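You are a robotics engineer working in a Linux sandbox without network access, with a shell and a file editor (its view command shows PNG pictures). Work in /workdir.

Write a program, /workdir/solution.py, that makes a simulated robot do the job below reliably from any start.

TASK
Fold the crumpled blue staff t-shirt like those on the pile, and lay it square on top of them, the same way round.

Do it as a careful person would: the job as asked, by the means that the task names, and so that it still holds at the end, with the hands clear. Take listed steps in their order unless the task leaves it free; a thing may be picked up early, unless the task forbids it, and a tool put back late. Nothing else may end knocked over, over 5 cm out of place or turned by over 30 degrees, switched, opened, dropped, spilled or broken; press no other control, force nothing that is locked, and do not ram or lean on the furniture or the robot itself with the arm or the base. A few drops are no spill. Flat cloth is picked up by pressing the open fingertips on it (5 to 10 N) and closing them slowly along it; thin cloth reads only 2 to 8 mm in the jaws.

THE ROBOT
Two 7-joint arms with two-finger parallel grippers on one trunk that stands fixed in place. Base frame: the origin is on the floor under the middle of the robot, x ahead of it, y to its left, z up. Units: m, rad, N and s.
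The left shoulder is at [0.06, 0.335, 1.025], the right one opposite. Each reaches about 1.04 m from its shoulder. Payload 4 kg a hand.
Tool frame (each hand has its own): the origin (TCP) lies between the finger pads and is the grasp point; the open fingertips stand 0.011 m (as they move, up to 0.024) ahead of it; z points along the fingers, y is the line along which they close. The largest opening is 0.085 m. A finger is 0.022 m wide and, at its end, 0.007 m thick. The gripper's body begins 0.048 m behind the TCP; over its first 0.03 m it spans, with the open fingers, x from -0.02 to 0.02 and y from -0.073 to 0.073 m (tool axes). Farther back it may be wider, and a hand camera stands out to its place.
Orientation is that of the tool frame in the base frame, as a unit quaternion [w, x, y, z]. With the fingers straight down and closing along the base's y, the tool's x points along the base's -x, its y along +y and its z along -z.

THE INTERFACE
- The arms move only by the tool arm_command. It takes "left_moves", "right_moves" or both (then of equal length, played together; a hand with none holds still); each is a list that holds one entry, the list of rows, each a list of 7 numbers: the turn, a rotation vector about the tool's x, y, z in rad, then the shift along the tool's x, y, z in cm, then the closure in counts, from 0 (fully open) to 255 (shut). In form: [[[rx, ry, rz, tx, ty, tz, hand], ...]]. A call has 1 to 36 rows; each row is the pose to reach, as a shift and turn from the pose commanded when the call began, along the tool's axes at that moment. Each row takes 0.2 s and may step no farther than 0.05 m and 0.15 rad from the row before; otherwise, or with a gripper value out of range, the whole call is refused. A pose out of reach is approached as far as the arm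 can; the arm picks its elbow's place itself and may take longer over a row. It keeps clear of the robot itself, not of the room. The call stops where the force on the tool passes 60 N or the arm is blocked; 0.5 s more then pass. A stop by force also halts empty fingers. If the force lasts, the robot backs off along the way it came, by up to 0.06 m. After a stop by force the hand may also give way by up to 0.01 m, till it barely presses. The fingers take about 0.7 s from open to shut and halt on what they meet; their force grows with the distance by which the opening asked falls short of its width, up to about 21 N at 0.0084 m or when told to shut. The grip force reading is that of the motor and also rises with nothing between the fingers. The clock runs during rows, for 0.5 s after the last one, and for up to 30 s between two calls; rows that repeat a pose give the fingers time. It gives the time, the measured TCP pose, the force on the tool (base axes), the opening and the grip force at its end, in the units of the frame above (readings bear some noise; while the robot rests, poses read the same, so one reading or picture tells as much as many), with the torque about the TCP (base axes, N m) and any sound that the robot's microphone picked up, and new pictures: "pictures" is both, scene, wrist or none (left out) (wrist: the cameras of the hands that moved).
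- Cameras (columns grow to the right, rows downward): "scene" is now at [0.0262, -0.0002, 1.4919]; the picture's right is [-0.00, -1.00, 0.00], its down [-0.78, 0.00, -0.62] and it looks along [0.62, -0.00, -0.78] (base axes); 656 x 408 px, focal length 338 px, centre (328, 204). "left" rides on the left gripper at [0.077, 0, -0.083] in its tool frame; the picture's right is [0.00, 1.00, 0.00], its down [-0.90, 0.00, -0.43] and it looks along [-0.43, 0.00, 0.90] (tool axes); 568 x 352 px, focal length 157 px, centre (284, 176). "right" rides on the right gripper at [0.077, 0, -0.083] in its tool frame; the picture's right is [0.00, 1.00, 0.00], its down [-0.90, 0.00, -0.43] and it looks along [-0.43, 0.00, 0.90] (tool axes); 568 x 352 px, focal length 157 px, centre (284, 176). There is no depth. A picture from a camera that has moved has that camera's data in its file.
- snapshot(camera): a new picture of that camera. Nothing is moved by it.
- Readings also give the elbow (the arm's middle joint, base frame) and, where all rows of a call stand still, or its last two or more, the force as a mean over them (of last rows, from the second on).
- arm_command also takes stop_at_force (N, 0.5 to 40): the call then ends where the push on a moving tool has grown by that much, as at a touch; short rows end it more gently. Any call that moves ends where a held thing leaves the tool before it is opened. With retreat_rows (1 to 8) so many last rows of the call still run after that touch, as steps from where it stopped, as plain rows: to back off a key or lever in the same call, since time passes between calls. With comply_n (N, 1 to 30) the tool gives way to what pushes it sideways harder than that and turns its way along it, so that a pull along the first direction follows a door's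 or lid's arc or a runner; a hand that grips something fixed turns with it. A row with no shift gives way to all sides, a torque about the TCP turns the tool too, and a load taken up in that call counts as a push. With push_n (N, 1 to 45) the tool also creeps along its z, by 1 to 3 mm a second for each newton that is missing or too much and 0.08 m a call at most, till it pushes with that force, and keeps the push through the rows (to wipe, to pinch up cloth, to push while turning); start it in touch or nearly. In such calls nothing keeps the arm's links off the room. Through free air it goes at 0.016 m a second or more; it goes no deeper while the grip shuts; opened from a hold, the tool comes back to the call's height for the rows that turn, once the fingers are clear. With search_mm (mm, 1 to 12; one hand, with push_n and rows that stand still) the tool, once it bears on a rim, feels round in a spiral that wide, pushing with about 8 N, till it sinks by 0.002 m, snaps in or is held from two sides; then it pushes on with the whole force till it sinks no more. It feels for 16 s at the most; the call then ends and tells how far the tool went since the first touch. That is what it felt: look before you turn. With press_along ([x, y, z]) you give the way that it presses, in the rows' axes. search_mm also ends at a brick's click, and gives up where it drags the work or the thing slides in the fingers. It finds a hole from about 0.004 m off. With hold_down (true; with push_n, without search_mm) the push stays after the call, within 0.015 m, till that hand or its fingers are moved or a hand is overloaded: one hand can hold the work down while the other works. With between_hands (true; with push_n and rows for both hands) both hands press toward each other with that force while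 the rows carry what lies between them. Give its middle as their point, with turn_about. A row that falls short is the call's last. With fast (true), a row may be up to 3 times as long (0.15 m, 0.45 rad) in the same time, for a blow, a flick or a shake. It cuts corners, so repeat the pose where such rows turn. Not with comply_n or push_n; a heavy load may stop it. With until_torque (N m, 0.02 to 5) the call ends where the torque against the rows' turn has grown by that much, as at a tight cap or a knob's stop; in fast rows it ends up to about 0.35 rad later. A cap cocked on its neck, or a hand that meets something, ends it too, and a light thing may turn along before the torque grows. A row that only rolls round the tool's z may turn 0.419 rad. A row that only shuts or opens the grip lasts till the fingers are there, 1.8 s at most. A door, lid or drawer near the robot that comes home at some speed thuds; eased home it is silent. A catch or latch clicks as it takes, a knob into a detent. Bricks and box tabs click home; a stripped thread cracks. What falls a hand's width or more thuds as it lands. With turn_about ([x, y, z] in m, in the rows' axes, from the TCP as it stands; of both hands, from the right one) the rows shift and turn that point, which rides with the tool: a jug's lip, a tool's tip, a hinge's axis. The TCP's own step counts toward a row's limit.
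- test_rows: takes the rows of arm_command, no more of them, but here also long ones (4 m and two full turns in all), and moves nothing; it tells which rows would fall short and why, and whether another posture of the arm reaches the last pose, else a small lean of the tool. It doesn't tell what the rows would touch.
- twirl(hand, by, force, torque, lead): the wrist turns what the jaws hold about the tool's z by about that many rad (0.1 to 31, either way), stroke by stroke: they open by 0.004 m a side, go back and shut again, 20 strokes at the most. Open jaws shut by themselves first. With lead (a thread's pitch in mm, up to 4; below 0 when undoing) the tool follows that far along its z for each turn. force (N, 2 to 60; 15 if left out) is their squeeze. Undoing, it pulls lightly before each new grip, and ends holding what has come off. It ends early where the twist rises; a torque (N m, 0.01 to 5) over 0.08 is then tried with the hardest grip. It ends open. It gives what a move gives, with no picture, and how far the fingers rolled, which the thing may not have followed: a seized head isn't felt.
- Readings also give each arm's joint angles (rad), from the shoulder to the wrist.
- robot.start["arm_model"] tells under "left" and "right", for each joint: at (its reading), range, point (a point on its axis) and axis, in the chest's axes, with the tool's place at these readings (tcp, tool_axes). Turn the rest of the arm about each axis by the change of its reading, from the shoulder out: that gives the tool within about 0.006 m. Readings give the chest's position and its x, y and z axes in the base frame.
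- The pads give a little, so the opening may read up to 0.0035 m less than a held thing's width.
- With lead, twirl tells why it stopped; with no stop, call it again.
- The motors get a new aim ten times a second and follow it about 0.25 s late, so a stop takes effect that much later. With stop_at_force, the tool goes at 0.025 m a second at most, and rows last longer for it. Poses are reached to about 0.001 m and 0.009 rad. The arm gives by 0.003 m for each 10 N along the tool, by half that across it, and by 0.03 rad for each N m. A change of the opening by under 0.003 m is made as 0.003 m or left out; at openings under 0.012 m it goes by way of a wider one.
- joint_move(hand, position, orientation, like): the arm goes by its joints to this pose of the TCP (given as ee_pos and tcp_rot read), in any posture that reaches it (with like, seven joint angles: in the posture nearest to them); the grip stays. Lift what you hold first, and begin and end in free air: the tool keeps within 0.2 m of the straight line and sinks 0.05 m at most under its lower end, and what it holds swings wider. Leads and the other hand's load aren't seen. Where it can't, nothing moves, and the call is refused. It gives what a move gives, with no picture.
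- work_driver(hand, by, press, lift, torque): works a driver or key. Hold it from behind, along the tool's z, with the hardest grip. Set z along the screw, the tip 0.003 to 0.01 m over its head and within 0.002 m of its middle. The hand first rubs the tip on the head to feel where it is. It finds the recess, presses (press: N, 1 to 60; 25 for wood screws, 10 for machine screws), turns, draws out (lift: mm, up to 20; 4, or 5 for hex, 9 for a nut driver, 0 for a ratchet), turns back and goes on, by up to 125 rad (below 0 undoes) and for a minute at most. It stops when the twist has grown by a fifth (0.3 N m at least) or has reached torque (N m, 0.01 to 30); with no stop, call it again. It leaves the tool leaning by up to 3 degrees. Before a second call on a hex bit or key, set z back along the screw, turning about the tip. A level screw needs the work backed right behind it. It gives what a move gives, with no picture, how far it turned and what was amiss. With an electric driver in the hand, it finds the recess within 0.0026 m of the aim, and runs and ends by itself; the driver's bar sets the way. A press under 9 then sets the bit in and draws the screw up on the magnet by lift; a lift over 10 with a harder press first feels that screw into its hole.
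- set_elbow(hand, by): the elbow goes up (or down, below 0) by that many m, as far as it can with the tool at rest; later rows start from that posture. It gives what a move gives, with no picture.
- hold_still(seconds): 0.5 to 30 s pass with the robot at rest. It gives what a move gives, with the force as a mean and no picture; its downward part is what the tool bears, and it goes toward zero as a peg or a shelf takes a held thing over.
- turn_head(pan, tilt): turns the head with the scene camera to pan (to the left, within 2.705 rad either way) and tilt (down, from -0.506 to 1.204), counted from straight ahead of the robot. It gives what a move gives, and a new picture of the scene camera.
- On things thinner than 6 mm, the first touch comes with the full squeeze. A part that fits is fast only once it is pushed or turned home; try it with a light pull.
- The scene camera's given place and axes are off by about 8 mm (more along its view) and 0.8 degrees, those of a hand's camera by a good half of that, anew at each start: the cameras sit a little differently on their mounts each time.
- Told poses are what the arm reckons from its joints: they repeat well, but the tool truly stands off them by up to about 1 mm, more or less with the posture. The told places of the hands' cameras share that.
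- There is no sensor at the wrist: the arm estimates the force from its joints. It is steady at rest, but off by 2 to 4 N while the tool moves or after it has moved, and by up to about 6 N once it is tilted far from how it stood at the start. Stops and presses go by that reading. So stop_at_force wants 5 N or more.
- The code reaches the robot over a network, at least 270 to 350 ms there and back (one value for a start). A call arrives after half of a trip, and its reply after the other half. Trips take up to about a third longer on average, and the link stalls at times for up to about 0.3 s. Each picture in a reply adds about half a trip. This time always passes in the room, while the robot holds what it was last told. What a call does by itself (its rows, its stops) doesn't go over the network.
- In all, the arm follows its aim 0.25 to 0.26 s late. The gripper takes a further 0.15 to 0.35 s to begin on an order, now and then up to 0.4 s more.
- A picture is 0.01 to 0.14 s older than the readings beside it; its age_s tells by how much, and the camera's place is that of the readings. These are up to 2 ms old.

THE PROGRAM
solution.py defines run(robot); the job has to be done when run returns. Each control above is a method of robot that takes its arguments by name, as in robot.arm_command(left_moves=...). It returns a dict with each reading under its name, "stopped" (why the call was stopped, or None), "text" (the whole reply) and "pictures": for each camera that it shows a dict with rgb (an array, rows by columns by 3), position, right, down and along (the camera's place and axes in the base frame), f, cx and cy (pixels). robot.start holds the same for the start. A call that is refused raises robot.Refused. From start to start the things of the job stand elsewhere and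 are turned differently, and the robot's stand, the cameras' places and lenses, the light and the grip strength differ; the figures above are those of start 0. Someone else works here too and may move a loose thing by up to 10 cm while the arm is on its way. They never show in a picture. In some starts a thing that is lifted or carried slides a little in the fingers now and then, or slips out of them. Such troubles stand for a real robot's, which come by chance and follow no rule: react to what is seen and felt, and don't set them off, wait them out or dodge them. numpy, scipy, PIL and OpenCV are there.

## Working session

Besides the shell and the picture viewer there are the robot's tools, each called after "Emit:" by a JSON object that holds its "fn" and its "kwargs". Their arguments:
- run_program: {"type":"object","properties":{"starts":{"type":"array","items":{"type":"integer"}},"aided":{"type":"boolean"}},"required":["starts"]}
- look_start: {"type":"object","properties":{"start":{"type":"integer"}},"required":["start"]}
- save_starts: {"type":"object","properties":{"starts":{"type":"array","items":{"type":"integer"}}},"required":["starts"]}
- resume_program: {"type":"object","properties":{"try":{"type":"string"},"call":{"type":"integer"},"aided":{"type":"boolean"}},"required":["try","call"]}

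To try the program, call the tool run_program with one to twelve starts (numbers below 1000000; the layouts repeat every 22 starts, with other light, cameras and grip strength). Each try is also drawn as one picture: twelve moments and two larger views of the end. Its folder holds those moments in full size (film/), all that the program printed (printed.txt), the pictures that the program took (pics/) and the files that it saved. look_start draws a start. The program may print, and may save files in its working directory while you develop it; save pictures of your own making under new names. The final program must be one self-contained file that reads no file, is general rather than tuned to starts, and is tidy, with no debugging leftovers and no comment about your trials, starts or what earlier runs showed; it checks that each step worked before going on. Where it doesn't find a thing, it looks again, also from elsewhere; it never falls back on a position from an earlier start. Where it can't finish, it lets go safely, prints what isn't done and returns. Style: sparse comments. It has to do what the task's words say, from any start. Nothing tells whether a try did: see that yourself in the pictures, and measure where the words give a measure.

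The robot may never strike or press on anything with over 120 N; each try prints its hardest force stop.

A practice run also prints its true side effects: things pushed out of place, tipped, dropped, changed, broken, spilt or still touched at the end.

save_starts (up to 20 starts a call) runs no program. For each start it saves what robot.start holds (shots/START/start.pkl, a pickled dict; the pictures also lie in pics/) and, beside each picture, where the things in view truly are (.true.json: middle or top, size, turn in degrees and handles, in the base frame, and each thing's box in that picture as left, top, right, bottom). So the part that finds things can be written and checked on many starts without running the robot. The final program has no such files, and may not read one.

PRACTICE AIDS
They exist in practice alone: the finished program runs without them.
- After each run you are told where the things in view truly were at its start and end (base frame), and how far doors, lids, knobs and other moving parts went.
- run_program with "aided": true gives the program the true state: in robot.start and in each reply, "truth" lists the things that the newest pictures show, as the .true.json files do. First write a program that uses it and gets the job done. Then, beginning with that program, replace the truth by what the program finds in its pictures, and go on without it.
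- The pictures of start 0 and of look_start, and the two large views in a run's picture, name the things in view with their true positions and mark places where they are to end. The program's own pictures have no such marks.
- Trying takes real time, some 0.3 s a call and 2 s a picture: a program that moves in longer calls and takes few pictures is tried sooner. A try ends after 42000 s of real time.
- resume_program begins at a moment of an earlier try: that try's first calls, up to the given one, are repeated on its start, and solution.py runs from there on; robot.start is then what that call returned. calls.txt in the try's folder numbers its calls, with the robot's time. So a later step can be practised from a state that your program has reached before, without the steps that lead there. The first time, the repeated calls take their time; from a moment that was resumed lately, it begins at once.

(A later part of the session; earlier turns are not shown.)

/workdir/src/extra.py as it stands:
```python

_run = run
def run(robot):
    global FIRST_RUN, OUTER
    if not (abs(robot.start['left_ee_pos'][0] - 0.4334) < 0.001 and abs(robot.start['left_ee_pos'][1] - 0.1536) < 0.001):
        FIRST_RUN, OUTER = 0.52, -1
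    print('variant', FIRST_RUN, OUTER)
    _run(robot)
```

View /workdir/pics/t.png

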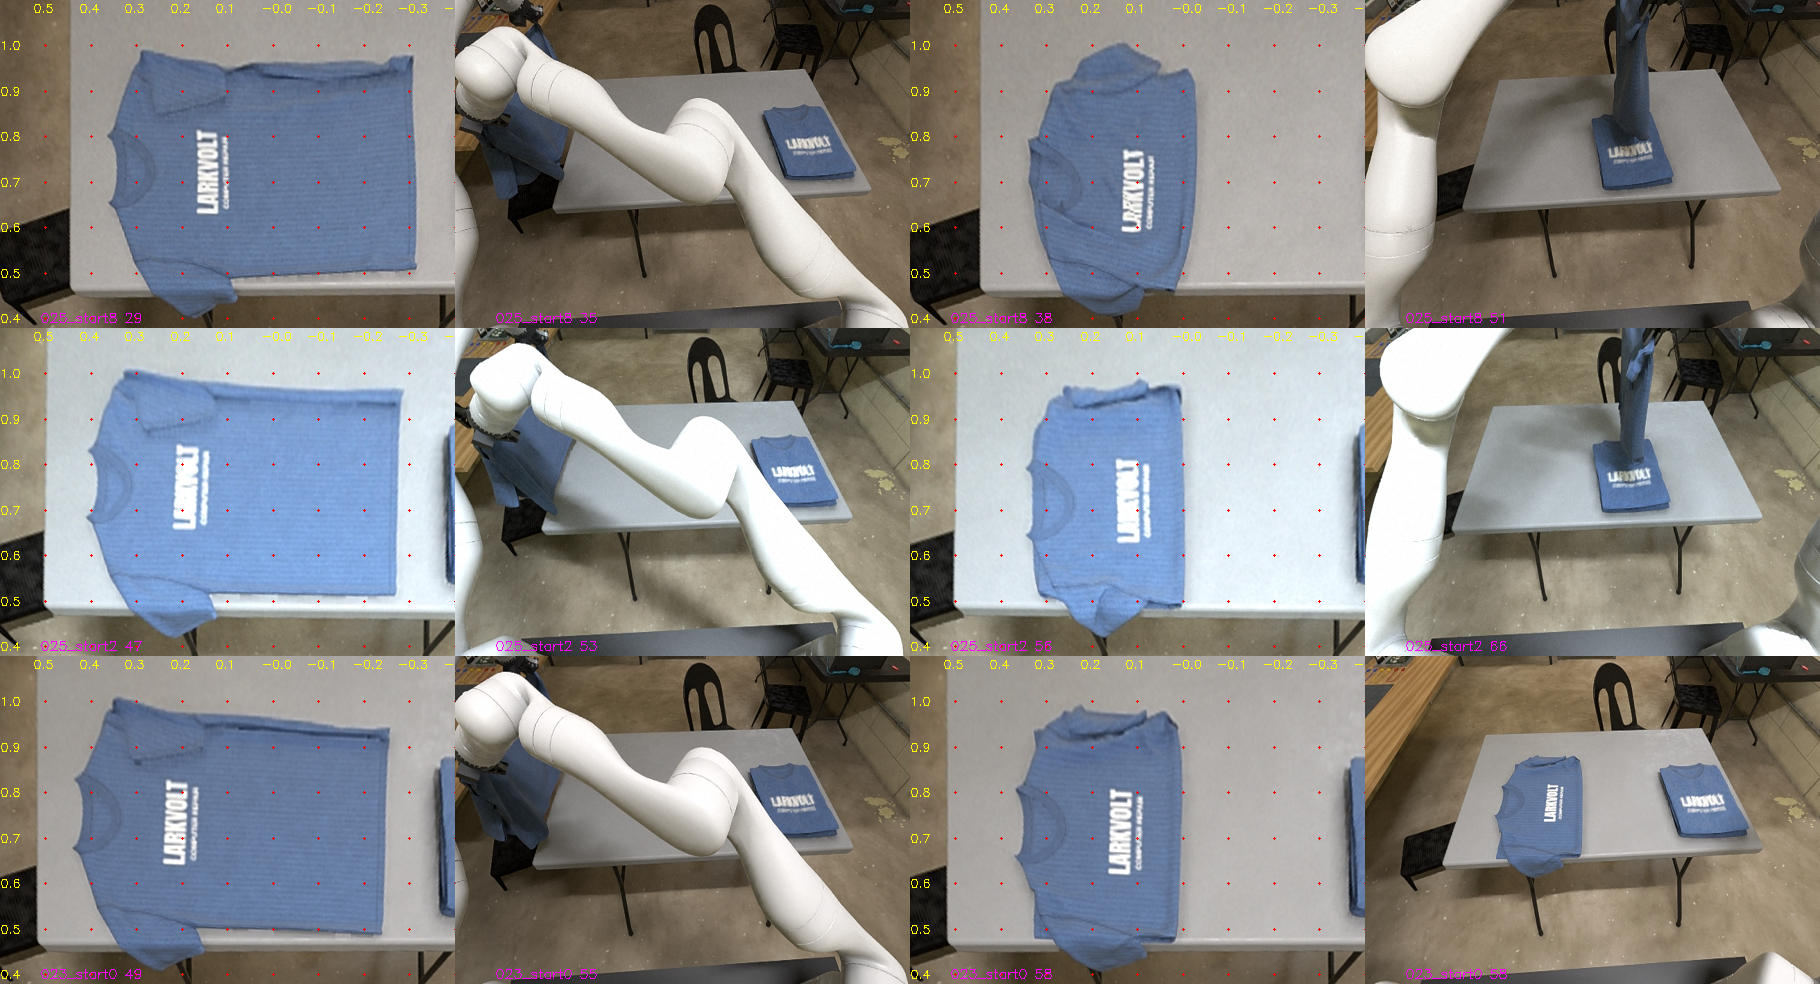

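```bash
cd /workdir; ls; ls runs | tail -20; wc -l src/p*.py; cat src/p0_head.py; cat src/p4_job.py
```

```text
__pycache__
dev
pics
runs
shots
solution.py
src
start0
018_start5
018_start6
018_start7
018_start8
018_start9
019_start1
019_start6
020_start0
020_start3
021_start0
021_start5
022_start0
023_start0
023_start5
024_start13
024_start2
024_start6
024_start8
025_start2
025_start8
   40 src/p0_head.py
  166 src/p1_view.py
  119 src/p2_shapes.py
  145 src/p3_rig.py
  577 src/p4_job.py
 1047 total
"""Spreads the crumpled t-shirt, folds it like those on the pile and lays it on top of them.

Every fold is a tuck: two hands pinch the fold line, lift till the flap hangs and lay the shirt back over it, so
the print stays up. The side folds are made on the pile, which is slid into both hands' reach and back for that.
"""
import itertools

import cv2
import numpy as np
from scipy import ndimage as ndi
from scipy.optimize import least_squares
from scipy.spatial import cKDTree
from scipy.spatial.transform import Rotation as Rot

PI = np.pi


def unit(v):
    v = np.asarray(v, float)
    return v / (np.linalg.norm(v) + 1e-12)


def heading(angle):
    return np.array([np.cos(angle), np.sin(angle)])


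def bearing(v):
    return np.arctan2(v[1], v[0])


def wrapped(angle):
    return (angle + PI) % (2 * PI) - PI


def rotvec(v):
    return Rot.from_rotvec(v).as_matrix()


def turn_between(a, b):
    return Rot.from_matrix(a.T @ b).as_rotvec()


# ---------------------------------------------------------------- seeing the workplace

PARK = {"left": (0.48, 0.62), "right": (0.42, -0.68)}
PANS = (-0.05, -0.4, 0.3)


class Mishap(Exception):
    """A step went wrong, so that the shirt has to be spread anew."""


class Moved(Exception):
    """Something no longer lies where it was seen."""


class Watcher(Rig):
    """Knows the table and the pile, and looks at the shirt."""

    def look(self, first=None):
        """Takes the hands out of sight, after the given legs, and reads a new picture."""
        for _ in range(3):
            first = first or {h: [dict(z=max(self.at[h][2], self.table + 0.14))] for h in HANDS}
            if not self.move({h: first[h] + [dict(xy=PARK[h], z=1.05, lean=(0, 0))] for h in HANDS}, "scene"):
                return self.see(self.picture("scene"))
            first = None
        raise Mishap("the arms are held up")

    def see(self, picture):
        self.view = View("scene", picture, self.mounts["scene"])
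        self.top = self.view.top(self.table + 0.005)
        self.cloth, self.white, self.bare = segment(self.top)

    def search(self, find, what):
        """What find gives for the present picture, else for pictures with the head turned."""
        found = find()
        for pan in PANS[1:] + PANS[:1] if found is None else ():
            self.see(self.robot.turn_head(pan=pan, tilt=0.9)["pictures"]["scene"])
            found = find()
            if found is not None:
                break
        if found is None:
            raise Mishap(what + " is not to be seen")
        return found

    def differs(self, picture):
        """Whether a picture, in which the arms may hide things, shows cloth where the clear one has none."""
        cloth = segment(View("scene", picture, self.mounts["scene"]).top(self.table + 0.005))[0]
        return area(grown(cloth & WORKPLACE & self.bare & ~grown(self.cloth, 0.01), -0.003)) > 0.001

    def survey(self):
        """Matches the cameras to each other and finds the table and the pile."""
        for aside in (0, 0.08, -0.08, 0):
            before, views = self.robot.turn_head(pan=PANS[0], tilt=0.9)["pictures"]["scene"], []
            for yaw in (0, PI):
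                self.move({h: [dict(xy=(x, y + aside), z=1.04, yaw=SIDE[h] * yaw, grip=0)]
                           for h, (x, y) in zip(HANDS, ((0.64, 0.16), (0.66, -0.42)))}, "wrist")
                views += [View(h, self.picture(h)) for h in HANDS]
            self.move({h: [dict(xy=PARK[h], z=1.05, yaw=SIDE[h] * PI / 2)] for h in HANDS}, "scene")
            views.append(View("scene", self.picture("scene")))
            found = adjust(views, common_height(views[-1], views[1]))
            if found:
                spots, self.mounts = found
                self.table = np.percentile(spots[:, 2], 10) - 0.003
                self.see(views[-1].picture)
                if not self.differs(before):
                    break
        else:
            raise Mishap("the cameras show no shirts at rest")
        self.feel_table()
        self.see(views[-1].picture)
        self.find_edges(View("left", views[0].picture, self.mounts["left"]))
        self.print_z = self.table + 0.035
        self.find_pile()
        on_print = (abs(self.pile.local(spots[:, :2]) + [PILE_PRINT_DROP, 0]) < [0.05, 0.1]).all(1)
        if on_print.sum() >= 4:
            self.print_z = np.median(spots[on_print, 2])
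        self.pile_top = self.table + 0.039

    def feel_table(self):
        room = np.minimum(ndi.distance_transform_edt(self.bare & WORKPLACE) * CELL, 0.06)
        spot = MAP.reshape(-1, 2)[np.argmax(room - 0.1 * np.linalg.norm(MAP - (0.68, 0.35), axis=2))]
        self.move({"left": [dict(xy=spot, z=self.table + 0.12, grip=SHUT), dict(z=self.table + 0.035, pace=0.03)]})
        if self.move({"left": [dict(z=self.table - 0.03, pace=0.005)]}, stop_at_force=6):
            self.table = self.measured("left")[0][2] - 0.007

    def find_edges(self, above):
        """The table's near and left edges. Its near face, which the head sees, is hidden from above."""
        table = largest(grown(grown(self.bare | self.cloth, 0.01), -0.01))
        cloth, _, bare = segment(above.top(self.table))
        middle = table & (abs(MAP[..., 0] - 0.78) < 0.15)
        self.left_edge = np.median(np.where(middle, MAP[..., 1], -1).max(1)[middle.any(1)])
        middle = largest(table & grown(grown(bare | cloth, 0.01), -0.01)) & (abs(MAP[..., 1] - 0.15) < 0.25)
        self.near_edge = np.median(np.where(middle, MAP[..., 0], 2).min(0)[middle.any(0)])

    @staticmethod
    def marks(view, z):
        top = view.top(z)
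        cloth, white, _ = segment(top)
        return prints(top, white & WORKPLACE), cloth

    def find_pile(self):
        def find():
            marks, cloth = self.marks(self.view, self.print_z)
            piles = [m.shifted([PILE_PRINT_DROP, 0]) for m in marks]
            beside = [sample(cloth, p.at(rim(box(FOLDED + 0.1))[0])).mean() for p in piles]
            return piles[np.argmin(beside)] if piles and min(beside) < 0.35 else None
        self.pile = self.search(find, "the pile")

    def check_pile(self):
        """Finds the pile anew if it no longer fills its place; the shirt may hide its print."""
        if sample(self.cloth, self.pile.at(rim(box(FOLDED - 0.04))[0])).mean() < 0.95:
            self.find_pile()

    def pile_cover(self):
        """What the pile hides in the top view."""
        foot, eye = self.pile.at(box(FOLDED + 0.02)), self.view.position
        top = eye[:2] + (foot - eye[:2]) * (eye[2] - self.table) / (eye[2] - self.pile_top)
        return filled(cv2.convexHull(np.vstack([foot, top]).astype(np.float32))[:, 0])

    def shirt(self):
        def find():
            mask = largest(self.cloth & WORKPLACE & ~self.pile_cover())
            return mask if area(mask) > 0.01 else None
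        return self.search(find, "the shirt")

    def mark(self, z, near):
        """The shirt's print and the cloth's mask, seen from straight above, where the folds' height does not skew them."""
        h, spot = HANDS[int(near[1] < 0)], np.array(near)
        for aside in ((0.07, 0), (-0.07, 0.08), (0, -0.16), (0, 0)):
            self.move({h: [dict(xy=spot - (0.056, 0), z=z + 0.28, yaw=SIDE[h] * PI, lean=(0.2, 0), grip=0), {}]}, "wrist")
            marks, cloth = self.marks(View(h, self.picture(h), self.mounts[h]), z)
            mark = min(marks, key=lambda m: np.linalg.norm(m.origin - near), default=None)
            if mark is None or np.linalg.norm(mark.origin - near) > 0.16:
                spot = spot + aside
            elif np.linalg.norm(mark.origin - spot) > 0.05:
                spot = mark.origin
            else:
                return mark.shifted([0, 0.004]), cloth
        raise Mishap("the shirt's print is not to be seen")

    def on_table(self, spot):
        clear = (abs(self.pile.local(spot)) > FOLDED / 2 + 0.048).any()
        return clear and spot[0] > self.near_edge + 0.022 and spot[1] < self.left_edge - 0.022


# ---------------------------------------------------------------- handling cloth

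# Pinches: closure to begin with and push (N).
LIGHT, FIRM, DEEP = (130, 6), (105, 8), (80, 10)
HELD, ONE_LAYER, TWO_LAYERS = 0.001, 0.0022, 0.0059
DUCK = 0.5


class Handler(Watcher):
    """Pinches, lifts and lays cloth. A line is a pose whose x runs from the right hand to the left one."""

    def grab(self, spots, yaws, z, pinch, doubled=None):
        """Pinches the cloth at height z; the hand named as doubled has to get two layers."""
        opening, push = pinch
        ducks = [h for h in spots if any(p[0] - spots[h][0] > 0.15 and np.linalg.norm(p - spots[h]) < 0.3 for p in spots.values())]
        leans = {h: level_lean(h, np.r_[spots[h], z + 0.01], yaws[h], DUCK * (h in ducks)) for h in spots}
        if any(lean is None for lean in leans.values()):
            raise Mishap("the cloth is out of reach")
        self.move({h: [dict(xy=spots[h], z=z + 0.1, yaw=yaws[h], lean=leans[h], grip=opening)] for h in spots}, "scene")
        if self.differs(self.picture("scene")):
            raise Moved
        if any(np.linalg.norm(self.measured(h)[0][:2] - spots[h]) > 0.02 for h in spots):
            raise Mishap("the cloth is out of reach")
        hands = list(spots)
        for again in range(3):
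            self.move({h: [dict(z=z + 0.009 + 0.008 * np.linalg.norm(leans[h]), pace=0.03)] for h in hands})
            down = unit(sum(-self.aim[h][1][2] for h in hands))
            self.move({h: [dict(grip=SHUT, rows=2)] for h in hands}, push_n=push + again, press_along=down.tolist())
            hands = [h for h in hands if self.gap(h) < (TWO_LAYERS if h == doubled else ONE_LAYER)]
            if not hands:
                return
            inward = {h: 0.009 * (h == doubled) * unit(sum(spots.values()) - 2 * spots[h]) for h in hands}
            self.move({h: [dict(by=(0, 0, 0.004), grip=opening), dict(z=z + 0.04, grip=opening - 20 * (again + 1)),
                           dict(by=(*inward[h], 0))] for h in hands})
        raise Mishap("the cloth could not be pinched")

    def holds(self, h):
        return self.at[h][4] == SHUT and self.gap(h) > HELD

    def carry(self, ways):
        why = self.move(ways)
        if why or not all(map(self.holds, ways)):
            raise Mishap(why or "the shirt slipped from the fingers")

    def line(self):
        """The line between the hands, and half their spacing."""
        left, right = (self.at[h][:2] for h in HANDS)
        return Pose((left + right) / 2, bearing(left - right)), np.linalg.norm(left - right) / 2

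    def lift(self, goal, y, z, leans=()):
        """Raises the cloth and turns it, till the hands are at the goal line's y."""
        (now, half), z0 = self.line(), self.at["left"][2] + 0.025
        turn, end = wrapped(goal.angle - now.angle), goal.at([0, y])
        ways = {h: [dict(by=(0, 0, 0.025))] for h in HANDS}
        for h in HANDS:
            lean = self.at[h][5:]
            for f in (1 / 3, 2 / 3, 1):
                line = Pose(now.origin + f * (end - now.origin), now.angle + f * turn)
                ways[h].append(dict(xy=line.at([SIDE[h] * (half + 0.005 * f), 0]), z=z0 + f * (z - z0), yaw=self.at[h][3] + f * turn,
                                    lean=lean + f * (dict(leans).get(h, 0) - lean)))
        self.carry(ways)

    def stretch(self, most):
        along = np.r_[self.line()[0].axes[0], 0]
        self.move({h: [dict(by=SIDE[h] * most * along, pace=0.005)] for h in HANDS}, stop_at_force=5)
        if not all(map(self.holds, HANDS)):
            raise Mishap("the shirt slipped from the fingers")

    def lay(self, goal, path, leans=()):
        """Draws the hanging cloth through points (y, z) of the goal line, lets go and looks."""
        half = self.line()[1] - 0.002
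        ways = {h: [dict(xy=goal.at([SIDE[h] * half, y]), z=z) for y, z in path] for h in HANDS}
        self.carry({h: way[:-2] + [dict(way[-2], lean=dict(leans).get(h, self.at[h][5:]))] for h, way in ways.items()})
        self.carry({h: [dict(way[-1], pace=0.03)] for h, way in ways.items()})
        onward = np.sign(path[-1][0] - path[-2][0])
        self.look({h: [dict(grip=130), dict(by=np.r_[[0.01 * SIDE[h], 0.025 * onward] @ goal.axes, 0.012]),
                       dict(by=(-0.025, 0, 0.045) if h in dict(leans) else (0, 0, 0.08))] for h in HANDS})

    def free_span(self):
        """The stretch of table left of the pile."""
        return self.pile.at(box(FOLDED))[:, 1].max(), self.left_edge

    def drag_out(self, h):
        """Lays what one hand holds out in a row across the table."""
        right, left = self.free_span()
        start, end = (right + 0.18, left - 0.1) if h == "left" else (min(left - 0.14, 0.3), right + 0.16)
        x = self.near_edge + 0.17
        self.move({h: [dict(by=(0, 0, 0.03)), dict(xy=(x, start), z=self.table + 0.74, yaw=SIDE[h] * PI, lean=(0, 0)),
                       dict(xy=(x, end), z=self.table + 0.05)]})
        self.move({h: [dict(grip=60), dict(by=(0, 0.03 * SIDE[h], 0.02)), dict(by=(0, 0, 0.1))]})

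    def slide_pile(self, goal):
        """Pushes the pile sideways to a pose by its lower edge, with the open fingertips."""
        way = np.sign(self.pile.local(goal.origin)[1])
        toward, lean = way * goal.axes[1], 0.3 if way < 0 else 0.05
        touch, end = (p.at([0, -way * (FOLDED[1] / 2 + 0.012 - 0.025 * lean)]) for p in (self.pile, goal))
        self.move({"right": [dict(xy=touch - 0.045 * toward, z=self.pile_top + 0.08, yaw=goal.angle - PI / 2, grip=0,
                                  lean=lean * toward)]}, "scene")
        if self.differs(self.picture("scene")):
            raise Moved
        self.move({"right": [dict(z=self.table + 0.025, pace=0.025)]})
        if not self.move({"right": [dict(z=self.table - 0.001, pace=0.01)]}):
            self.move({"right": [dict(xy=end, pace=0.02)]})
        self.look({"left": [{}, {}], "right": [dict(by=np.r_[-0.025 * toward, 0.005]), dict(z=self.pile_top + 0.1)]})


# ---------------------------------------------------------------- the job

FIRST_RUN = 0.555
CROSS_FOLD = 0.338
CROSS_REACH = (0.198, 0.19)
RIGHT_FOLD, LEFT_FOLD = 0.131, 0.144
FROM_FOLD, FROM_HEM, FROM_COLLAR = 0.032, 0.047, 0.068
GATHER = 0.026
OVERSHOOT = 0.038
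BOTH_REACH = -0.19
ATTEMPTS = 4


class Job(Handler):

    def __init__(self, robot):
        super().__init__(robot)
        self.home, self.under, self.tried, self.swept = None, None, [], False

    def insist(self, step):
        """Runs a step, and again after a new look if something was moved meanwhile."""
< truncated lines 349-385 >
...      y, z, half = np.mean(self.free_span()), self.table, self.line()[1]
        run, height, slant = FIRST_RUN, 0.68, 0
        if side:
            left, right = pose.local([spots[h] for h in HANDS])
            y += 0.03 * np.sign(right[0] - left[0])
            run, height = 0.225 + abs(left[1] + right[1]) / 2, 0.41 + abs(left[1] + right[1]) / 2
            slant = (abs(right[1]) - abs(left[1])) / abs(right[0] - left[0])
        goal = Pose((self.near_edge + run, y), PI / 2 + slant)
        self.lift(goal, run + 0.09, z + height)
        self.stretch(0.05 if side else max(0.385 - half, 0.02))
        ends = {h: goal.at([SIDE[h] * self.line()[1], 0]) for h in HANDS}
        beyond = max(0, *(p[0] - farthest(h, p[1], z + 0.04) for h, p in ends.items()))
        goal, run = goal.shifted([0, beyond]), run - beyond
        self.tried, self.swept = [tuple(ends.values())], False
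        self.lay(goal, [(run + 0.07, z + 0.38), (0.25, z + 0.17), (0.03, z + 0.06), (0, z + (0.025 if side else 0.04))])

    def sweep_flap(self, pose, mask):
        """Brushes the far edge open if it lies turned over, as it would be caught in the cross fold."""
        far = -np.sign(pose.angle)
        width = 0.001 * sample(mask, pose.at([(CROSS_FOLD - LENGTH, far * d) for d in np.arange(0, 0.26, 0.001)])).sum()
        if self.swept or width > HALF_BODY - 0.022:
            return False
        self.swept, z = True, self.table + 0.012
        downs = dict(zip(HANDS, (-0.32, -0.57)[::int(-far)]))
        self.move({h: [dict(xy=pose.at([d, far * (2 * width - HALF_BODY - 0.03)]), z=z + 0.06, yaw=SIDE[h] * PI, grip=0, lean=(0.6, 0)),
                       dict(z=z, pace=0.02), dict(xy=pose.at([d, far * (HALF_BODY + 0.015)]), pace=0.015)] for h, d in downs.items()})
        self.look({h: [dict(by=(0.01, 0, 0.03)), dict(by=(-0.05, 0, 0.07))] for h in HANDS})
        return True

    def lying_flat(self, pose, mask):
        """The pose as collar and print have it, if the shirt's body lies flat, print up and across the table."""
        edge, model = Edge(mask), rim(SHIRT)
        x, y = model[0].T
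        collar, hem = part(model, (x > -0.1) & (abs(y) < 0.17)), part(model, (x < 0.005 - LENGTH) & (abs(y) < 0.18))
        pose = Pose(edge.snap(collar, pose).origin, pose.angle)
        body = filled(pose.at(box((LENGTH - 0.13, 0.37)) - [0.03 + LENGTH / 2, 0]))
        letters = self.white & filled(pose.at(box((0.13, 0.22)) - [PRINT_DROP, 0]))
        fits = edge.matches(collar, pose, 0.016).mean() > 0.75 and edge.matches(hem, pose, 0.028).mean() > 0.85
        if area(letters) < 0.003 or not fits or mask[body].mean() < 0.985 or abs(np.cos(pose.angle)) > 0.35:
            return None
        return pose.shifted([0.6 * (pose.local(MAP[letters])[:, 0].mean() + PRINT_DROP), 0])

    def side_spots(self, pose, mask):
        """A shoulder and the hem's corner on the same side of a shirt that lies roughly open, with their yaws."""
        edge, model, choices, inner = Edge(mask), rim(SHIRT), [], grown(mask, -0.016)
        if edge.matches(model, pose, 0.016).mean() < 0.35:
            return None

        def spot(local, within=HALF_SPAN):
            near = part(model, (np.linalg.norm(model[0] - local, axis=1) < 0.17) & (abs(model[0][:, 1]) <= within))
            there = edge.snap(near, pose)
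            p = nearest_in(inner, there.at(local))
            good = edge.matches(near, there).mean() > 0.55 and abs(wrapped(there.angle - pose.angle)) < 0.5
            return p if good and np.linalg.norm(p - there.at(local)) < 0.04 and self.on_table(p) else None

        for s in (1, -1):
            uppers = [(spot((-0.12, 0.25 * s)), 0.25), (spot((-0.092, 0.208 * s)), 0.1), (spot((-0.08, 0.175 * s), 0.2), 0)]
            lowers = [(spot((0.017 - LENGTH, 0.21 * s)), 0.5), (spot((0.12 - LENGTH, 0.205 * s)), 0)]
            for (a, p), (b, q) in itertools.product(uppers, lowers):
                if a is not None and b is not None and np.linalg.norm(a - b) > 0.4:
                    choices.append((a, b, p + q - (a + b)[0]))
        return self.best_hold(choices)

    def free_corners(self, mask):
        """The corners on the table where no pinch has failed, the best first."""
        failed = [t[0] for t in self.tried if len(t) == 1]
        return sorted((c for c in corners(self.top, mask) if self.on_table(c[0])
                       and all(np.linalg.norm(c[0] - p) > 0.03 for p in failed)), key=lambda c: -c[1])

    def corner_spots(self, mask):
        """Two corners with most of the cloth to one side of them, else one, with their yaws."""
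        found, cloth, choices = self.free_corners(mask), MAP[mask][::7], []
        for (a, p), (b, q) in itertools.combinations(found, 2):
            apart = np.linalg.norm(a - b)
            share = (Pose(a, bearing(b - a)).local(cloth)[:, 1] > 0).mean()
            repeat = any(len(t) == 2 and cKDTree(t).query([a, b])[0].max() < 0.1 for t in self.tried)
            if apart > 0.22:
                choices.append((a, b, p + q - 3 * min(share, 1 - share) - 2 * (a + b)[0] - 6 * max(0.32 - apart, 0) - 3 * repeat))
        return self.best_hold(choices) or self.single_hold([p for p, _ in found] + list(filter(self.on_table, cloth[::20])))

    def single_hold(self, spots):
        """The first of the spots that a hand can take, with its yaw."""
        for p in spots:
            h = HANDS[int(p[1] < 0.05)]
            yaw = self.pinch_yaw(h, p, SIDE[h] * PI / 2)
            if yaw is not None:
                return {h: p}, {h: yaw}
        raise Mishap("no part of the shirt is within reach")

    def pinch_yaw(self, h, spot, best):
        """The yaw nearest to the best one with which a hand can pinch at a spot."""
        yaws = [best + SIDE[h] * off for off in sorted(np.arange(0, 3.2, 0.2), key=lambda off: np.sin(off) + 0.03 * off)]
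        return next((yaw for yaw in yaws if -0.3 < SIDE[h] * yaw < 5.2 and level_lean(h, np.r_[spot, self.table + 0.01], yaw) is not None), None)

    def best_hold(self, choices):
        """The best of the pairs (spot, spot, merit) that the hands can take without crossing."""
        for a, b, _ in sorted(choices, key=lambda c: -c[2]):
            for spots in (dict(zip(HANDS, pair)) for pair in sorted([(a, b), (b, a)], key=lambda pair: -pair[0][1])):
                angle = bearing(spots["left"] - spots["right"])
                yaws = {h: self.pinch_yaw(h, spots[h], angle - PI * (h == "right")) for h in HANDS}
                if angle > 0 and None not in yaws.values():
                    return spots, yaws
        return None

    def cross_spots(self, pose):
        """Where the hands take the cross fold: the left one on the far side, short of the edge that was held."""
        line = Pose(pose.at([CROSS_FOLD - LENGTH, 0]), pose.angle - np.sign(pose.angle) * PI / 2)
        spots = {"left": line.at([CROSS_REACH[1], 0]), "right": line.at([-CROSS_REACH[0], 0])}
        yaws = {h: line.angle + SIDE[h] * PI for h in HANDS}
        good = all(self.on_table(spots[h]) and level_lean(h, np.r_[spots[h], self.table + 0.01], yaws[h]) is not None for h in HANDS)
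        return (spots, yaws) if good else None

    def fold_across(self, pose):
        """Tucks the hem's half under the collar's half."""
        self.grab(*self.cross_spots(pose), self.table, FIRM)
        way, z = np.sign(pose.angle), self.table
        goal = Pose((self.near_edge + 0.025 + self.line()[1], 0.035 if way > 0 else 0.38), 0)
        self.lift(goal, way * 0.45, z + 0.385)
        self.stretch(0.02)
        self.lay(goal, [(way * y, z + h) for y, h in ((0.45, 0.37), (0.33, 0.295), (0.05, 0.048), (0, 0.021))])
        self.expected = goal.at([0, way * 0.12])

    def fetch_pile(self):
        for _ in range(3):
            self.find_pile()
            home, there = self.home or self.pile, abs(self.pile.origin[1] - BOTH_REACH) < 0.02
            if not there:
                self.slide_pile(Pose((self.pile.origin[0], BOTH_REACH), self.pile.angle))
            self.home = home
            if there:
                return
        raise Mishap("the pile would not slide")

    def side_holds(self):
        """How far above the print the hands take a side: by the cross fold, and short of the hem's end."""
        hem = LENGTH - PRINT_DROP - 2 * self.fold_drop
        return FROM_FOLD - self.fold_drop, min(hem - FROM_HEM, PRINT_DROP - FROM_COLLAR)

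    def take_side(self, mark, across, z, far_hand):
        """Pinches both layers of the cross-folded shirt on a line along it."""
        near_hand = HANDS[far_hand == "left"]
        spots = {h: mark.at([x, across]) for h, x in zip((near_hand, far_hand), self.side_holds())}
        self.grab(spots, {h: SIDE[h] * ((SIDE[h] * (mark.angle + PI)) % (2 * PI)) for h in HANDS}, z, DEEP, far_hand)

    def measure_fold(self):
        """The print of the cross-folded shirt; notes how far below it the fold lies."""
        mark, cloth = self.mark(self.table + 0.01, self.expected)
        depth = np.arange(0.05, 0.25, 0.001)
        inside = sample(cloth, mark.at(np.stack(np.meshgrid(-depth, np.linspace(-0.1, 0.1, 9)), -1))) > 0.5
        self.fold_drop = depth[0] + 0.001 * np.median(inside.cumprod(1).sum(1))
        if abs(PRINT_DROP + self.fold_drop - FOLDED[0]) > 0.025:
            raise Mishap("the cross fold is out of place")
        return mark

    def turn_collar_away(self):
        """Lifts the shirt by its left side, which smooths the right one, and lays it as the pile lies."""
        mark = self.measure_fold()
        if mark.angle < 0:
            return
        self.take_side(mark, RIGHT_FOLD, self.table, "left")
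        goal, z = Pose((self.near_edge + 0.065 + self.line()[1], 0.33), 0), self.table
        self.lift(goal, -0.47, z + 0.55, {"right": np.array([0.3, 0.3])})
        self.lay(goal, [(-0.47, z + 0.52), (-0.055, z + 0.06), (0, z + 0.02)], {"right": (0.3, 0)})
        self.expected = goal.at([-0.02, -0.11])

    def over_pile(self, across):
        """The line above the pile on which the hands end, for a shirt that is to lie in its middle."""
        return Pose(self.pile.at([np.mean(self.side_holds()) - (PRINT_DROP - self.fold_drop) / 2, across]), self.pile.angle + PI)

    def lay_on_pile(self):
        """Lifts the shirt by its right fold line and lays it on the pile, with the right side under it."""
        self.check_pile()
        self.take_side(self.measure_fold(), -RIGHT_FOLD, self.table, "right")
        goal, z = self.over_pile(GATHER - RIGHT_FOLD - OVERSHOOT), self.pile_top
        self.lift(goal, -0.48, z + 0.48, {"left": np.array([DUCK, -0.3])})
        self.lay(goal, [(-0.47, z + 0.45), (-0.055, z + 0.06), (0, z + 0.022)], {"left": (DUCK, -0.3)})
        self.expected = self.pile.at([-PILE_PRINT_DROP, -OVERSHOOT])

    def fold_left_side(self):
        """Tucks the left side under, and draws the shirt to the pile's middle in doing so."""
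        mark, z = self.mark(self.pile_top + 0.015, self.expected)[0], self.pile_top
        across = min(LEFT_FOLD, FOLDED[1] / 2 - 0.027 - self.pile.local(mark.origin)[1])
        self.take_side(mark, across, z, "right")
        goal = self.over_pile(across - GATHER)
        self.lift(goal, 0.215, z + 0.245, {"left": np.array([DUCK + 0.1, -0.4])})
        self.lay(goal, [(0.215, z + 0.23), (0.165, z + 0.16), (0.05, z + 0.06), (0, z + 0.026)], {"left": (DUCK, 0)})

    def inspect(self):
        """Checks from above that the shirt lies square on the pile, which is followed by the shirt's print."""
        mark, cloth = self.mark(self.pile_top + 0.025, self.pile.at([-PILE_PRINT_DROP, 0]))
        self.under = self.under or Pose(mark.local(self.pile.origin), self.pile.angle - mark.angle)
        self.pile = Pose(mark.at(self.under.origin), mark.angle + self.under.angle)
        off = self.under.origin - [(PRINT_DROP - self.fold_drop) / 2, 0]
        beyond = cloth & filled(self.pile.at(box(FOLDED + 0.12))) & ~filled(self.pile.at(box(FOLDED + 0.056)))
        if abs(off).max() > 0.028 or abs(self.under.angle) > 0.14 or area(beyond) > 0.0003:
            raise Mishap("the shirt does not lie square on the pile")

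    def return_pile(self, find):
        for _ in range(4):
            find()
            if self.home is None or abs(self.pile.local(self.home.origin)[1]) < 0.02:
                return
            self.slide_pile(self.home)
            self.pile = self.home
        raise Mishap("the pile would not slide back")

    def recover(self):
        """Puts down what is still held, clear of the pile."""
        keep = next((h for h in HANDS if self.holds(h)), None)
        self.move({h: [dict(grip=60), dict(z=max(self.at[h][2], self.pile_top + 0.1)), dict(xy=PARK[h], z=1.05, lean=(0, 0))]
                   for h in HANDS if h != keep})
        if keep:
            self.drag_out(keep)
        self.look()

    def uncover_pile(self):
        """Draws the shirt off the pile and out of the way of the hand that slides it."""
        self.tried = []
        for x, y in itertools.product((0.13, 0, -0.12), (0.09, -0.09)):
            mask = largest(self.cloth & WORKPLACE & ~grown(self.pile_cover(), 0.01))
            on_pile = area(mask) < 0.03
            if not on_pile and not (mask & grown(self.pile_cover(), 0.05)).any():
                return
            spots, yaws = self.single_hold([self.pile.at([x, y])] if on_pile else [p for p, _ in self.free_corners(mask)])
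            self.try_grab(spots, yaws, self.pile_top if on_pile else self.table, FIRM)
            self.recover()
        raise Mishap("the shirt would not come off the pile")

    def start_over(self):
        self.recover()
        if self.home:
            self.insist(self.uncover_pile)
            self.insist(lambda: self.return_pile(self.find_pile))

    def fold(self):
        self.insist(lambda: self.fold_across(self.spread()))
        for step in (self.fetch_pile, self.turn_collar_away, self.lay_on_pile, self.fold_left_side):
            self.insist(step)
        self.under = None
        self.insist(lambda: self.return_pile(self.inspect))
        self.look()

    def give_up(self):
        """Lets go of the shirt and puts the pile back as well as may be."""
        self.recover()
        self.insist(lambda: self.return_pile(self.check_pile))


def run(robot):
    job, trouble = Job(robot), (Mishap, robot.Refused)
    try:
        job.survey()
    except trouble as why:
        print("Not done: the shirt is untouched, as", why)
        return
    for attempt in range(ATTEMPTS):
        try:
            job.start_over() if attempt else job.look()
            job.fold()
            print("Done: the shirt lies folded on the pile.")
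            return
        except trouble as why:
            print(f"Attempt {attempt + 1} failed:", why)
    print("Not done: the shirt does not lie neatly folded on the pile.")
    try:
        job.give_up()
    except trouble as why:
        print("Nor is the pile surely back in its place:", why)
```

```bash
cd /workdir; cat src/p3_rig.py; cat src/dev_tail.py; cat src/build.sh
```

```text
# ---------------------------------------------------------------- arms

HANDS = ("left", "right")
SIDE = {"left": 1, "right": -1}
SHOULDER = {h: np.array([0.06, 0.335 * s, 1.025]) for h, s in SIDE.items()}
UPPER_ARM, FOREARM, HAND_LENGTH = 0.421, 0.314, 0.31
TIP = 0.016
REACH = 1.03
SHUT = 255


def frame(yaw, lean):
    """Fingers down and rolled by yaw, then leaning by a vector (rad) that tells where they point."""
    return rotvec([lean[1], -lean[0], 0]) @ rotvec([0, 0, yaw]) @ np.diag([-1.0, 1.0, -1.0])


def strain(hand, p, leans):
    """By how much the arm's span and its wrist's bend fall short of p, for each lean."""
    a = np.linalg.norm(leans, axis=1)
    along = np.c_[leans * np.sinc(a / PI)[:, None], -np.cos(a)]
    wrist = p - SHOULDER[hand] - (HAND_LENGTH + TIP) * along
    span, flat = np.linalg.norm(wrist, axis=1), np.linalg.norm(wrist[:, :2], axis=1)
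    elbow = np.arccos(np.clip((span ** 2 + FOREARM ** 2 - UPPER_ARM ** 2) / (2 * span * FOREARM), -1, 1))
    rise = np.arctan2(wrist[:, 2], flat) - elbow
    forearm = np.c_[wrist[:, :2] * (np.cos(rise) / flat)[:, None], np.sin(rise)]
    bend = np.arccos(np.clip((forearm * along).sum(1), -1, 1))
    return np.maximum(span - 0.715, 0) + 0.1 * np.maximum(bend - 1.75, 0)


def reaching_lean(hand, p, lean):
    """The given lean, plus the least lean away from the shoulder with which the arm reaches p."""
    leans = lean + np.outer(np.arange(0, 2.4, 0.004), unit((p - SHOULDER[hand])[:2]))
    return leans[np.argmin(strain(hand, p, leans))]


def farthest(hand, y, z):
    """The largest x that a hand reaches at this y and z."""
    return SHOULDER[hand][0] + np.sqrt(REACH ** 2 - ((SHOULDER[hand][1:] - (y, z)) ** 2).sum())


def level_lean(hand, p, yaw, ahead=0):
    """A lean that reaches p with both fingertips level and the camera clear of the table, or None."""
    leans = np.outer(sorted(np.arange(-0.85, 0.45, 0.02), key=lambda a: abs(a - ahead * np.cos(yaw))), heading(yaw))
    fits = strain(hand, p, leans) == 0
    return leans[np.argmax(fits)] if fits.any() else None


class Rig:
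    """Moves the points between the fingertips through states [x, y, z, yaw, closure, lean x, lean y]."""

    def __init__(self, robot):
        self.robot, self.read = robot, dict(robot.start)
        self.aim, self.at = {}, {}
        for h in HANDS:
            p, R = self.aim[h] = self.measured(h)
            lean = np.arccos(np.clip(-R[2, 2], -1, 1)) * unit(R[:2, 2])
            yaw = -bearing((frame(0, lean).T @ R)[:2, 0])
            yaw = SIDE[h] * ((SIDE[h] * yaw + 0.6) % (2 * PI) - 0.6)
            closure = SHUT if self.gap(h) < 0.015 else max(SHUT * (1 - self.gap(h) / 0.085), 0)
            self.at[h] = np.array([*p, yaw, closure, *lean])

    def measured(self, h):
        R = Rot.from_quat(np.roll(self.read[h + "_tcp_rot"], -1)).as_matrix()
        return self.read[h + "_ee_pos"] + TIP * R[:, 2], R

    def gap(self, h):
        return self.read[h + "_finger_gap"]

    def picture(self, camera):
        return self.read["pictures"].get(camera) or self.robot.snapshot(camera=camera)["pictures"][camera]

    @staticmethod
    def turn_of(h, state):
        return frame(state[3], reaching_lean(h, state[:3], state[5:]))

    def plan(self, ways):
        """States, one a row, through the legs of both hands in step."""
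        at, paths, u = dict(self.at), {h: [] for h in ways}, np.linspace(0, 1, 41)
        for k in range(max(map(len, ways.values()))):
            legs = {h: way[k] if k < len(way) else {} for h, way in ways.items()}
            pace, cost, to = min(leg.get("pace", 0.046) for leg in legs.values()), np.full(40, 1e-6), {}
            for h, leg in legs.items():
                s = to[h] = at[h].copy()
                s[:2], s[2], s[3] = leg.get("xy", s[:2]), leg.get("z", s[2]), leg.get("yaw", s[3])
                s[4], s[5:] = leg.get("grip", s[4]), leg.get("lean", s[5:])
                s[:3] += leg.get("by", 0)
                turns = Rot.from_matrix([self.turn_of(h, state) for state in at[h] + np.outer(u, s - at[h])])
                cost = np.maximum(cost, (turns[:-1].inv() * turns[1:]).magnitude() / 0.125)
                cost = np.maximum(cost, np.linalg.norm((s - at[h])[:3]) / 40 / pace)
            total = np.r_[0, np.cumsum(cost)]
            n = max(int(np.ceil(total[-1] - 1e-3)), *(leg.get("rows", 1) for leg in legs.values()))
            for h in ways:
                paths[h] += [at[h] + f * (to[h] - at[h]) for f in np.interp(np.arange(1, n + 1) / n, total / total[-1], u)]
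            at = to
        return {h: np.array(path) for h, path in paths.items()}

    def rows(self, paths):
        """The paths as rows from the commanded poses, with steps that are too long split."""
        table = []
        for h, path in paths.items():
            p0, R0 = self.aim[h]
            rows = [np.r_[np.zeros(6), self.at[h][4]]]
            for s in path:
                R = self.turn_of(h, s)
                turn, shift = turn_between(R0, R), R0.T @ (s[:3] - p0 - TIP * (R[:, 2] - R0[:, 2]))
                turn = min((turn, turn - 2 * PI * unit(turn)), key=lambda t: np.linalg.norm(t - rows[-1][:3]))
                rows.append(np.r_[turn, 100 * shift, s[4]])
            table.append(rows)
        table, steps = np.swapaxes(table, 0, 1), []
        for a, b in zip(table, table[1:]):
            turn = (Rot.from_rotvec(a[:, :3]).inv() * Rot.from_rotvec(b[:, :3])).magnitude().max()
            n = int(max(turn / 0.145, np.linalg.norm((b - a)[:, 3:6], axis=1).max() / 4.9)) + 1
            steps += [a + (b - a) * (i + 1) / n for i in range(n)]
        return {h + "_moves": [[[*map(float, r[i, :6]), int(round(r[i, 6]))] for r in steps]] for i, h in enumerate(paths)}

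    def move(self, ways, pictures="none", **options):
        """Runs each hand's legs (dicts of xy, z, by, yaw, grip, lean, rows, pace); gives why it stopped, or None."""
        paths = self.plan(ways)
        for _ in range(8):
            left = len(next(iter(paths.values())))
            size = -(-left // -(-left // 30))
            parts = {h: path[:size] for h, path in paths.items()}
            rows = {key: [moves[0][:36]] for key, moves in self.rows(parts).items()}
            reply = self.robot.arm_command(**rows, pictures=pictures if size == left else "none", **options)
            self.read = {**self.read, "pictures": {}, **reply}
            misses = np.max([np.linalg.norm(parts[h][:, :3] - self.measured(h)[0], axis=1) for h in parts], axis=0)
            pushed = "push_n" in options
            done = size if pushed or (misses[-1] < 0.025 and not reply["stopped"]) else size - np.argmin(misses[::-1])
            for h in parts:
                self.follow(h, parts[h][done - 1], reply["stopped"], pushed)
            if reply["stopped"] or done == left:
                return reply["stopped"]
            paths = {h: path[done:] for h, path in paths.items()}
        return "the arms fall short"

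    def follow(self, h, state, stopped, pushed):
        """Keeps the pose that the next rows count from in step with the arm."""
        p, R = self.measured(h)
        off = np.linalg.norm(p - state[:3])
        state = self.at[h] = np.r_[p if stopped or pushed or off > 0.025 else state[:3], state[3:]]
        meant = self.turn_of(h, state)
        astray = stopped or np.linalg.norm(turn_between(meant, R)) > (0.025 if pushed else 0.012)
        self.aim[h] = p if off > 0.002 else state[:3].copy(), R if astray else meant


# ================= DEV
import time as _time, pickle as _pickle
np.set_printoptions(suppress=True, precision=3, linewidth=220)
_T0 = _time.time()
DEV_PICS = True
def _truth(self, piles=False):
    s = ''
    for t in self.read.get('truth', []):
        if 'staff' in t['name']:
            s += '\n      ' + ' '.join(f'{k}={v}'.replace(' ', '') for k, v in t.items() if k not in ('name', 'box', 'centre'))
        elif piles and 'folded' in t['name']:
            s += f"\n      pile {t['centre']} {t['yaw']}"
    return s
_move = Rig.move
def _logged(self, ways, pictures='none', **o):
    import sys
    name = sys._getframe(1).f_code.co_name
    if name == 'carry': name = sys._getframe(2).f_code.co_name
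    if DEV_PICS and pictures == 'none' and name in ('stretch', 'lift'): pictures = 'scene'
    why = _move(self, ways, pictures, **o)
    s = f"[{name}] t={self.read['clock']:.1f} real={_time.time() - _T0:.0f} {(why or '')[:90]}"
    for h in ways:
        p = self.measured(h)[0]
        s += f" | {h[0]} {p} e={1000 * np.linalg.norm(p - self.at[h][:3]):.0f}/{1000 * np.linalg.norm(turn_between(self.turn_of(h, self.at[h]), self.measured(h)[1])):.0f} F={np.round(self.read[h + '_force'], 0)} g={1000 * self.gap(h):.1f}"
    txt = self.read.get('text', '')
    if 'short' in txt[:400] or 'sound' in txt or 'thud' in txt: s += '\n      TEXT ' + ' '.join(l for l in txt.split('\n') if any(w in l for w in ('short', 'sound', 'thud')))[:300]
    print(s + (_truth(self, True) if name in ('look',) else ''), flush=True)
    return why
Rig.move = _logged
def _wrap(name):
    f = getattr(Job, name)
    def g(self, *a, **k):
        r = f(self, *a, **k)
        show = lambda v: (v.origin, round(np.degrees(v.angle), 1)) if isinstance(v, Pose) else show(v[0]) if isinstance(v, tuple) and isinstance(v[0], Pose) else v
        print('  ==', name, show(r), {'find_pile': lambda: show(self.pile), 'measure_fold': lambda: self.fold_drop, 'inspect': lambda: (show(self.under), show(self.pile)),
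              'survey': lambda: (self.table, self.print_z, self.near_edge, self.left_edge)}.get(name, lambda: '')(), flush=True)
        return r
    setattr(Job, name, g)
for _n in ('survey', 'find_pile', 'mark', 'measure_fold', 'lying_flat', 'cross_spots', 'side_spots', 'corner_spots', 'differs', 'spread', 'sweep_flap', 'inspect', 'single_hold'):
    _wrap(_n)
_look = Watcher.look
def _look2(self, *a):
    _look(self, *a)
    keep = {k: v for k, v in self.__dict__.items() if k in ('mounts', 'table', 'print_z', 'pile_top', 'near_edge', 'left_edge', 'pile', 'home', 'expected', 'fold_drop', 'tried', 'swept', 'at', 'aim')}
    keep = {k: (('pose', v.origin, v.angle) if isinstance(v, Pose) else v) for k, v in keep.items()}
    _pickle.dump(keep, open(f"state_{self.read['clock']:.1f}.pkl", 'wb'))
Watcher.look = _look2
def restore(robot, blob):
    job = Job(robot)
    for k, v in _pickle.loads(blob).items():
        if k in ('at', 'aim'): continue
        setattr(job, k, Pose(*v[1:]) if isinstance(v, tuple) and len(v) == 3 and isinstance(v[0], str) else v)
    return job

_init = Rig.__init__
def _init2(self, robot):
    _init(self, robot)
    class R:
        def __getattr__(r, k): return getattr(robot, k)
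        def arm_command(r, **k):
            rep = robot.arm_command(**k)
            txt = ' '.join(l for l in rep.get('text', '').split('\n') if not any(l.startswith(w) for w in ('left_', 'right_', 'clock', 'chest', 'head', 'truth')))
            if not rep['stopped'] and any(w in txt for w in ('short', 'reach', 'clear', 'itself')): print('      SAID', txt[:420], flush=True)
            self.text = rep.get('text', '')
            return rep
    self.robot = R()
Rig.__init__ = _init2
def closeups(job):
    c = job.pile.origin
    job.move({'right': [dict(xy=PARK['right'], z=1.05, lean=(0, 0))], 'left': [dict(xy=c + [0, 0.4], z=0.95, yaw=0.5 * PI, lean=(0, -0.6), grip=0)]})
    job.move({'left': [dict(z=0.8, lean=(0, -1.3))]}, 'wrist')
_fold = Job.fold
def _fold2(self):
    _fold(self); closeups(self)
Job.fold = _fold2
#!/bin/bash
# build.sh [dev [extra.py]]
cd /workdir/src
cat p0_head.py p1_view.py p2_shapes.py p3_rig.py p4_job.py > /workdir/solution.py
[ "$1" = dev ] && cat dev_tail.py $2 >> /workdir/solution.py
python3 -m py_compile /workdir/solution.py
```

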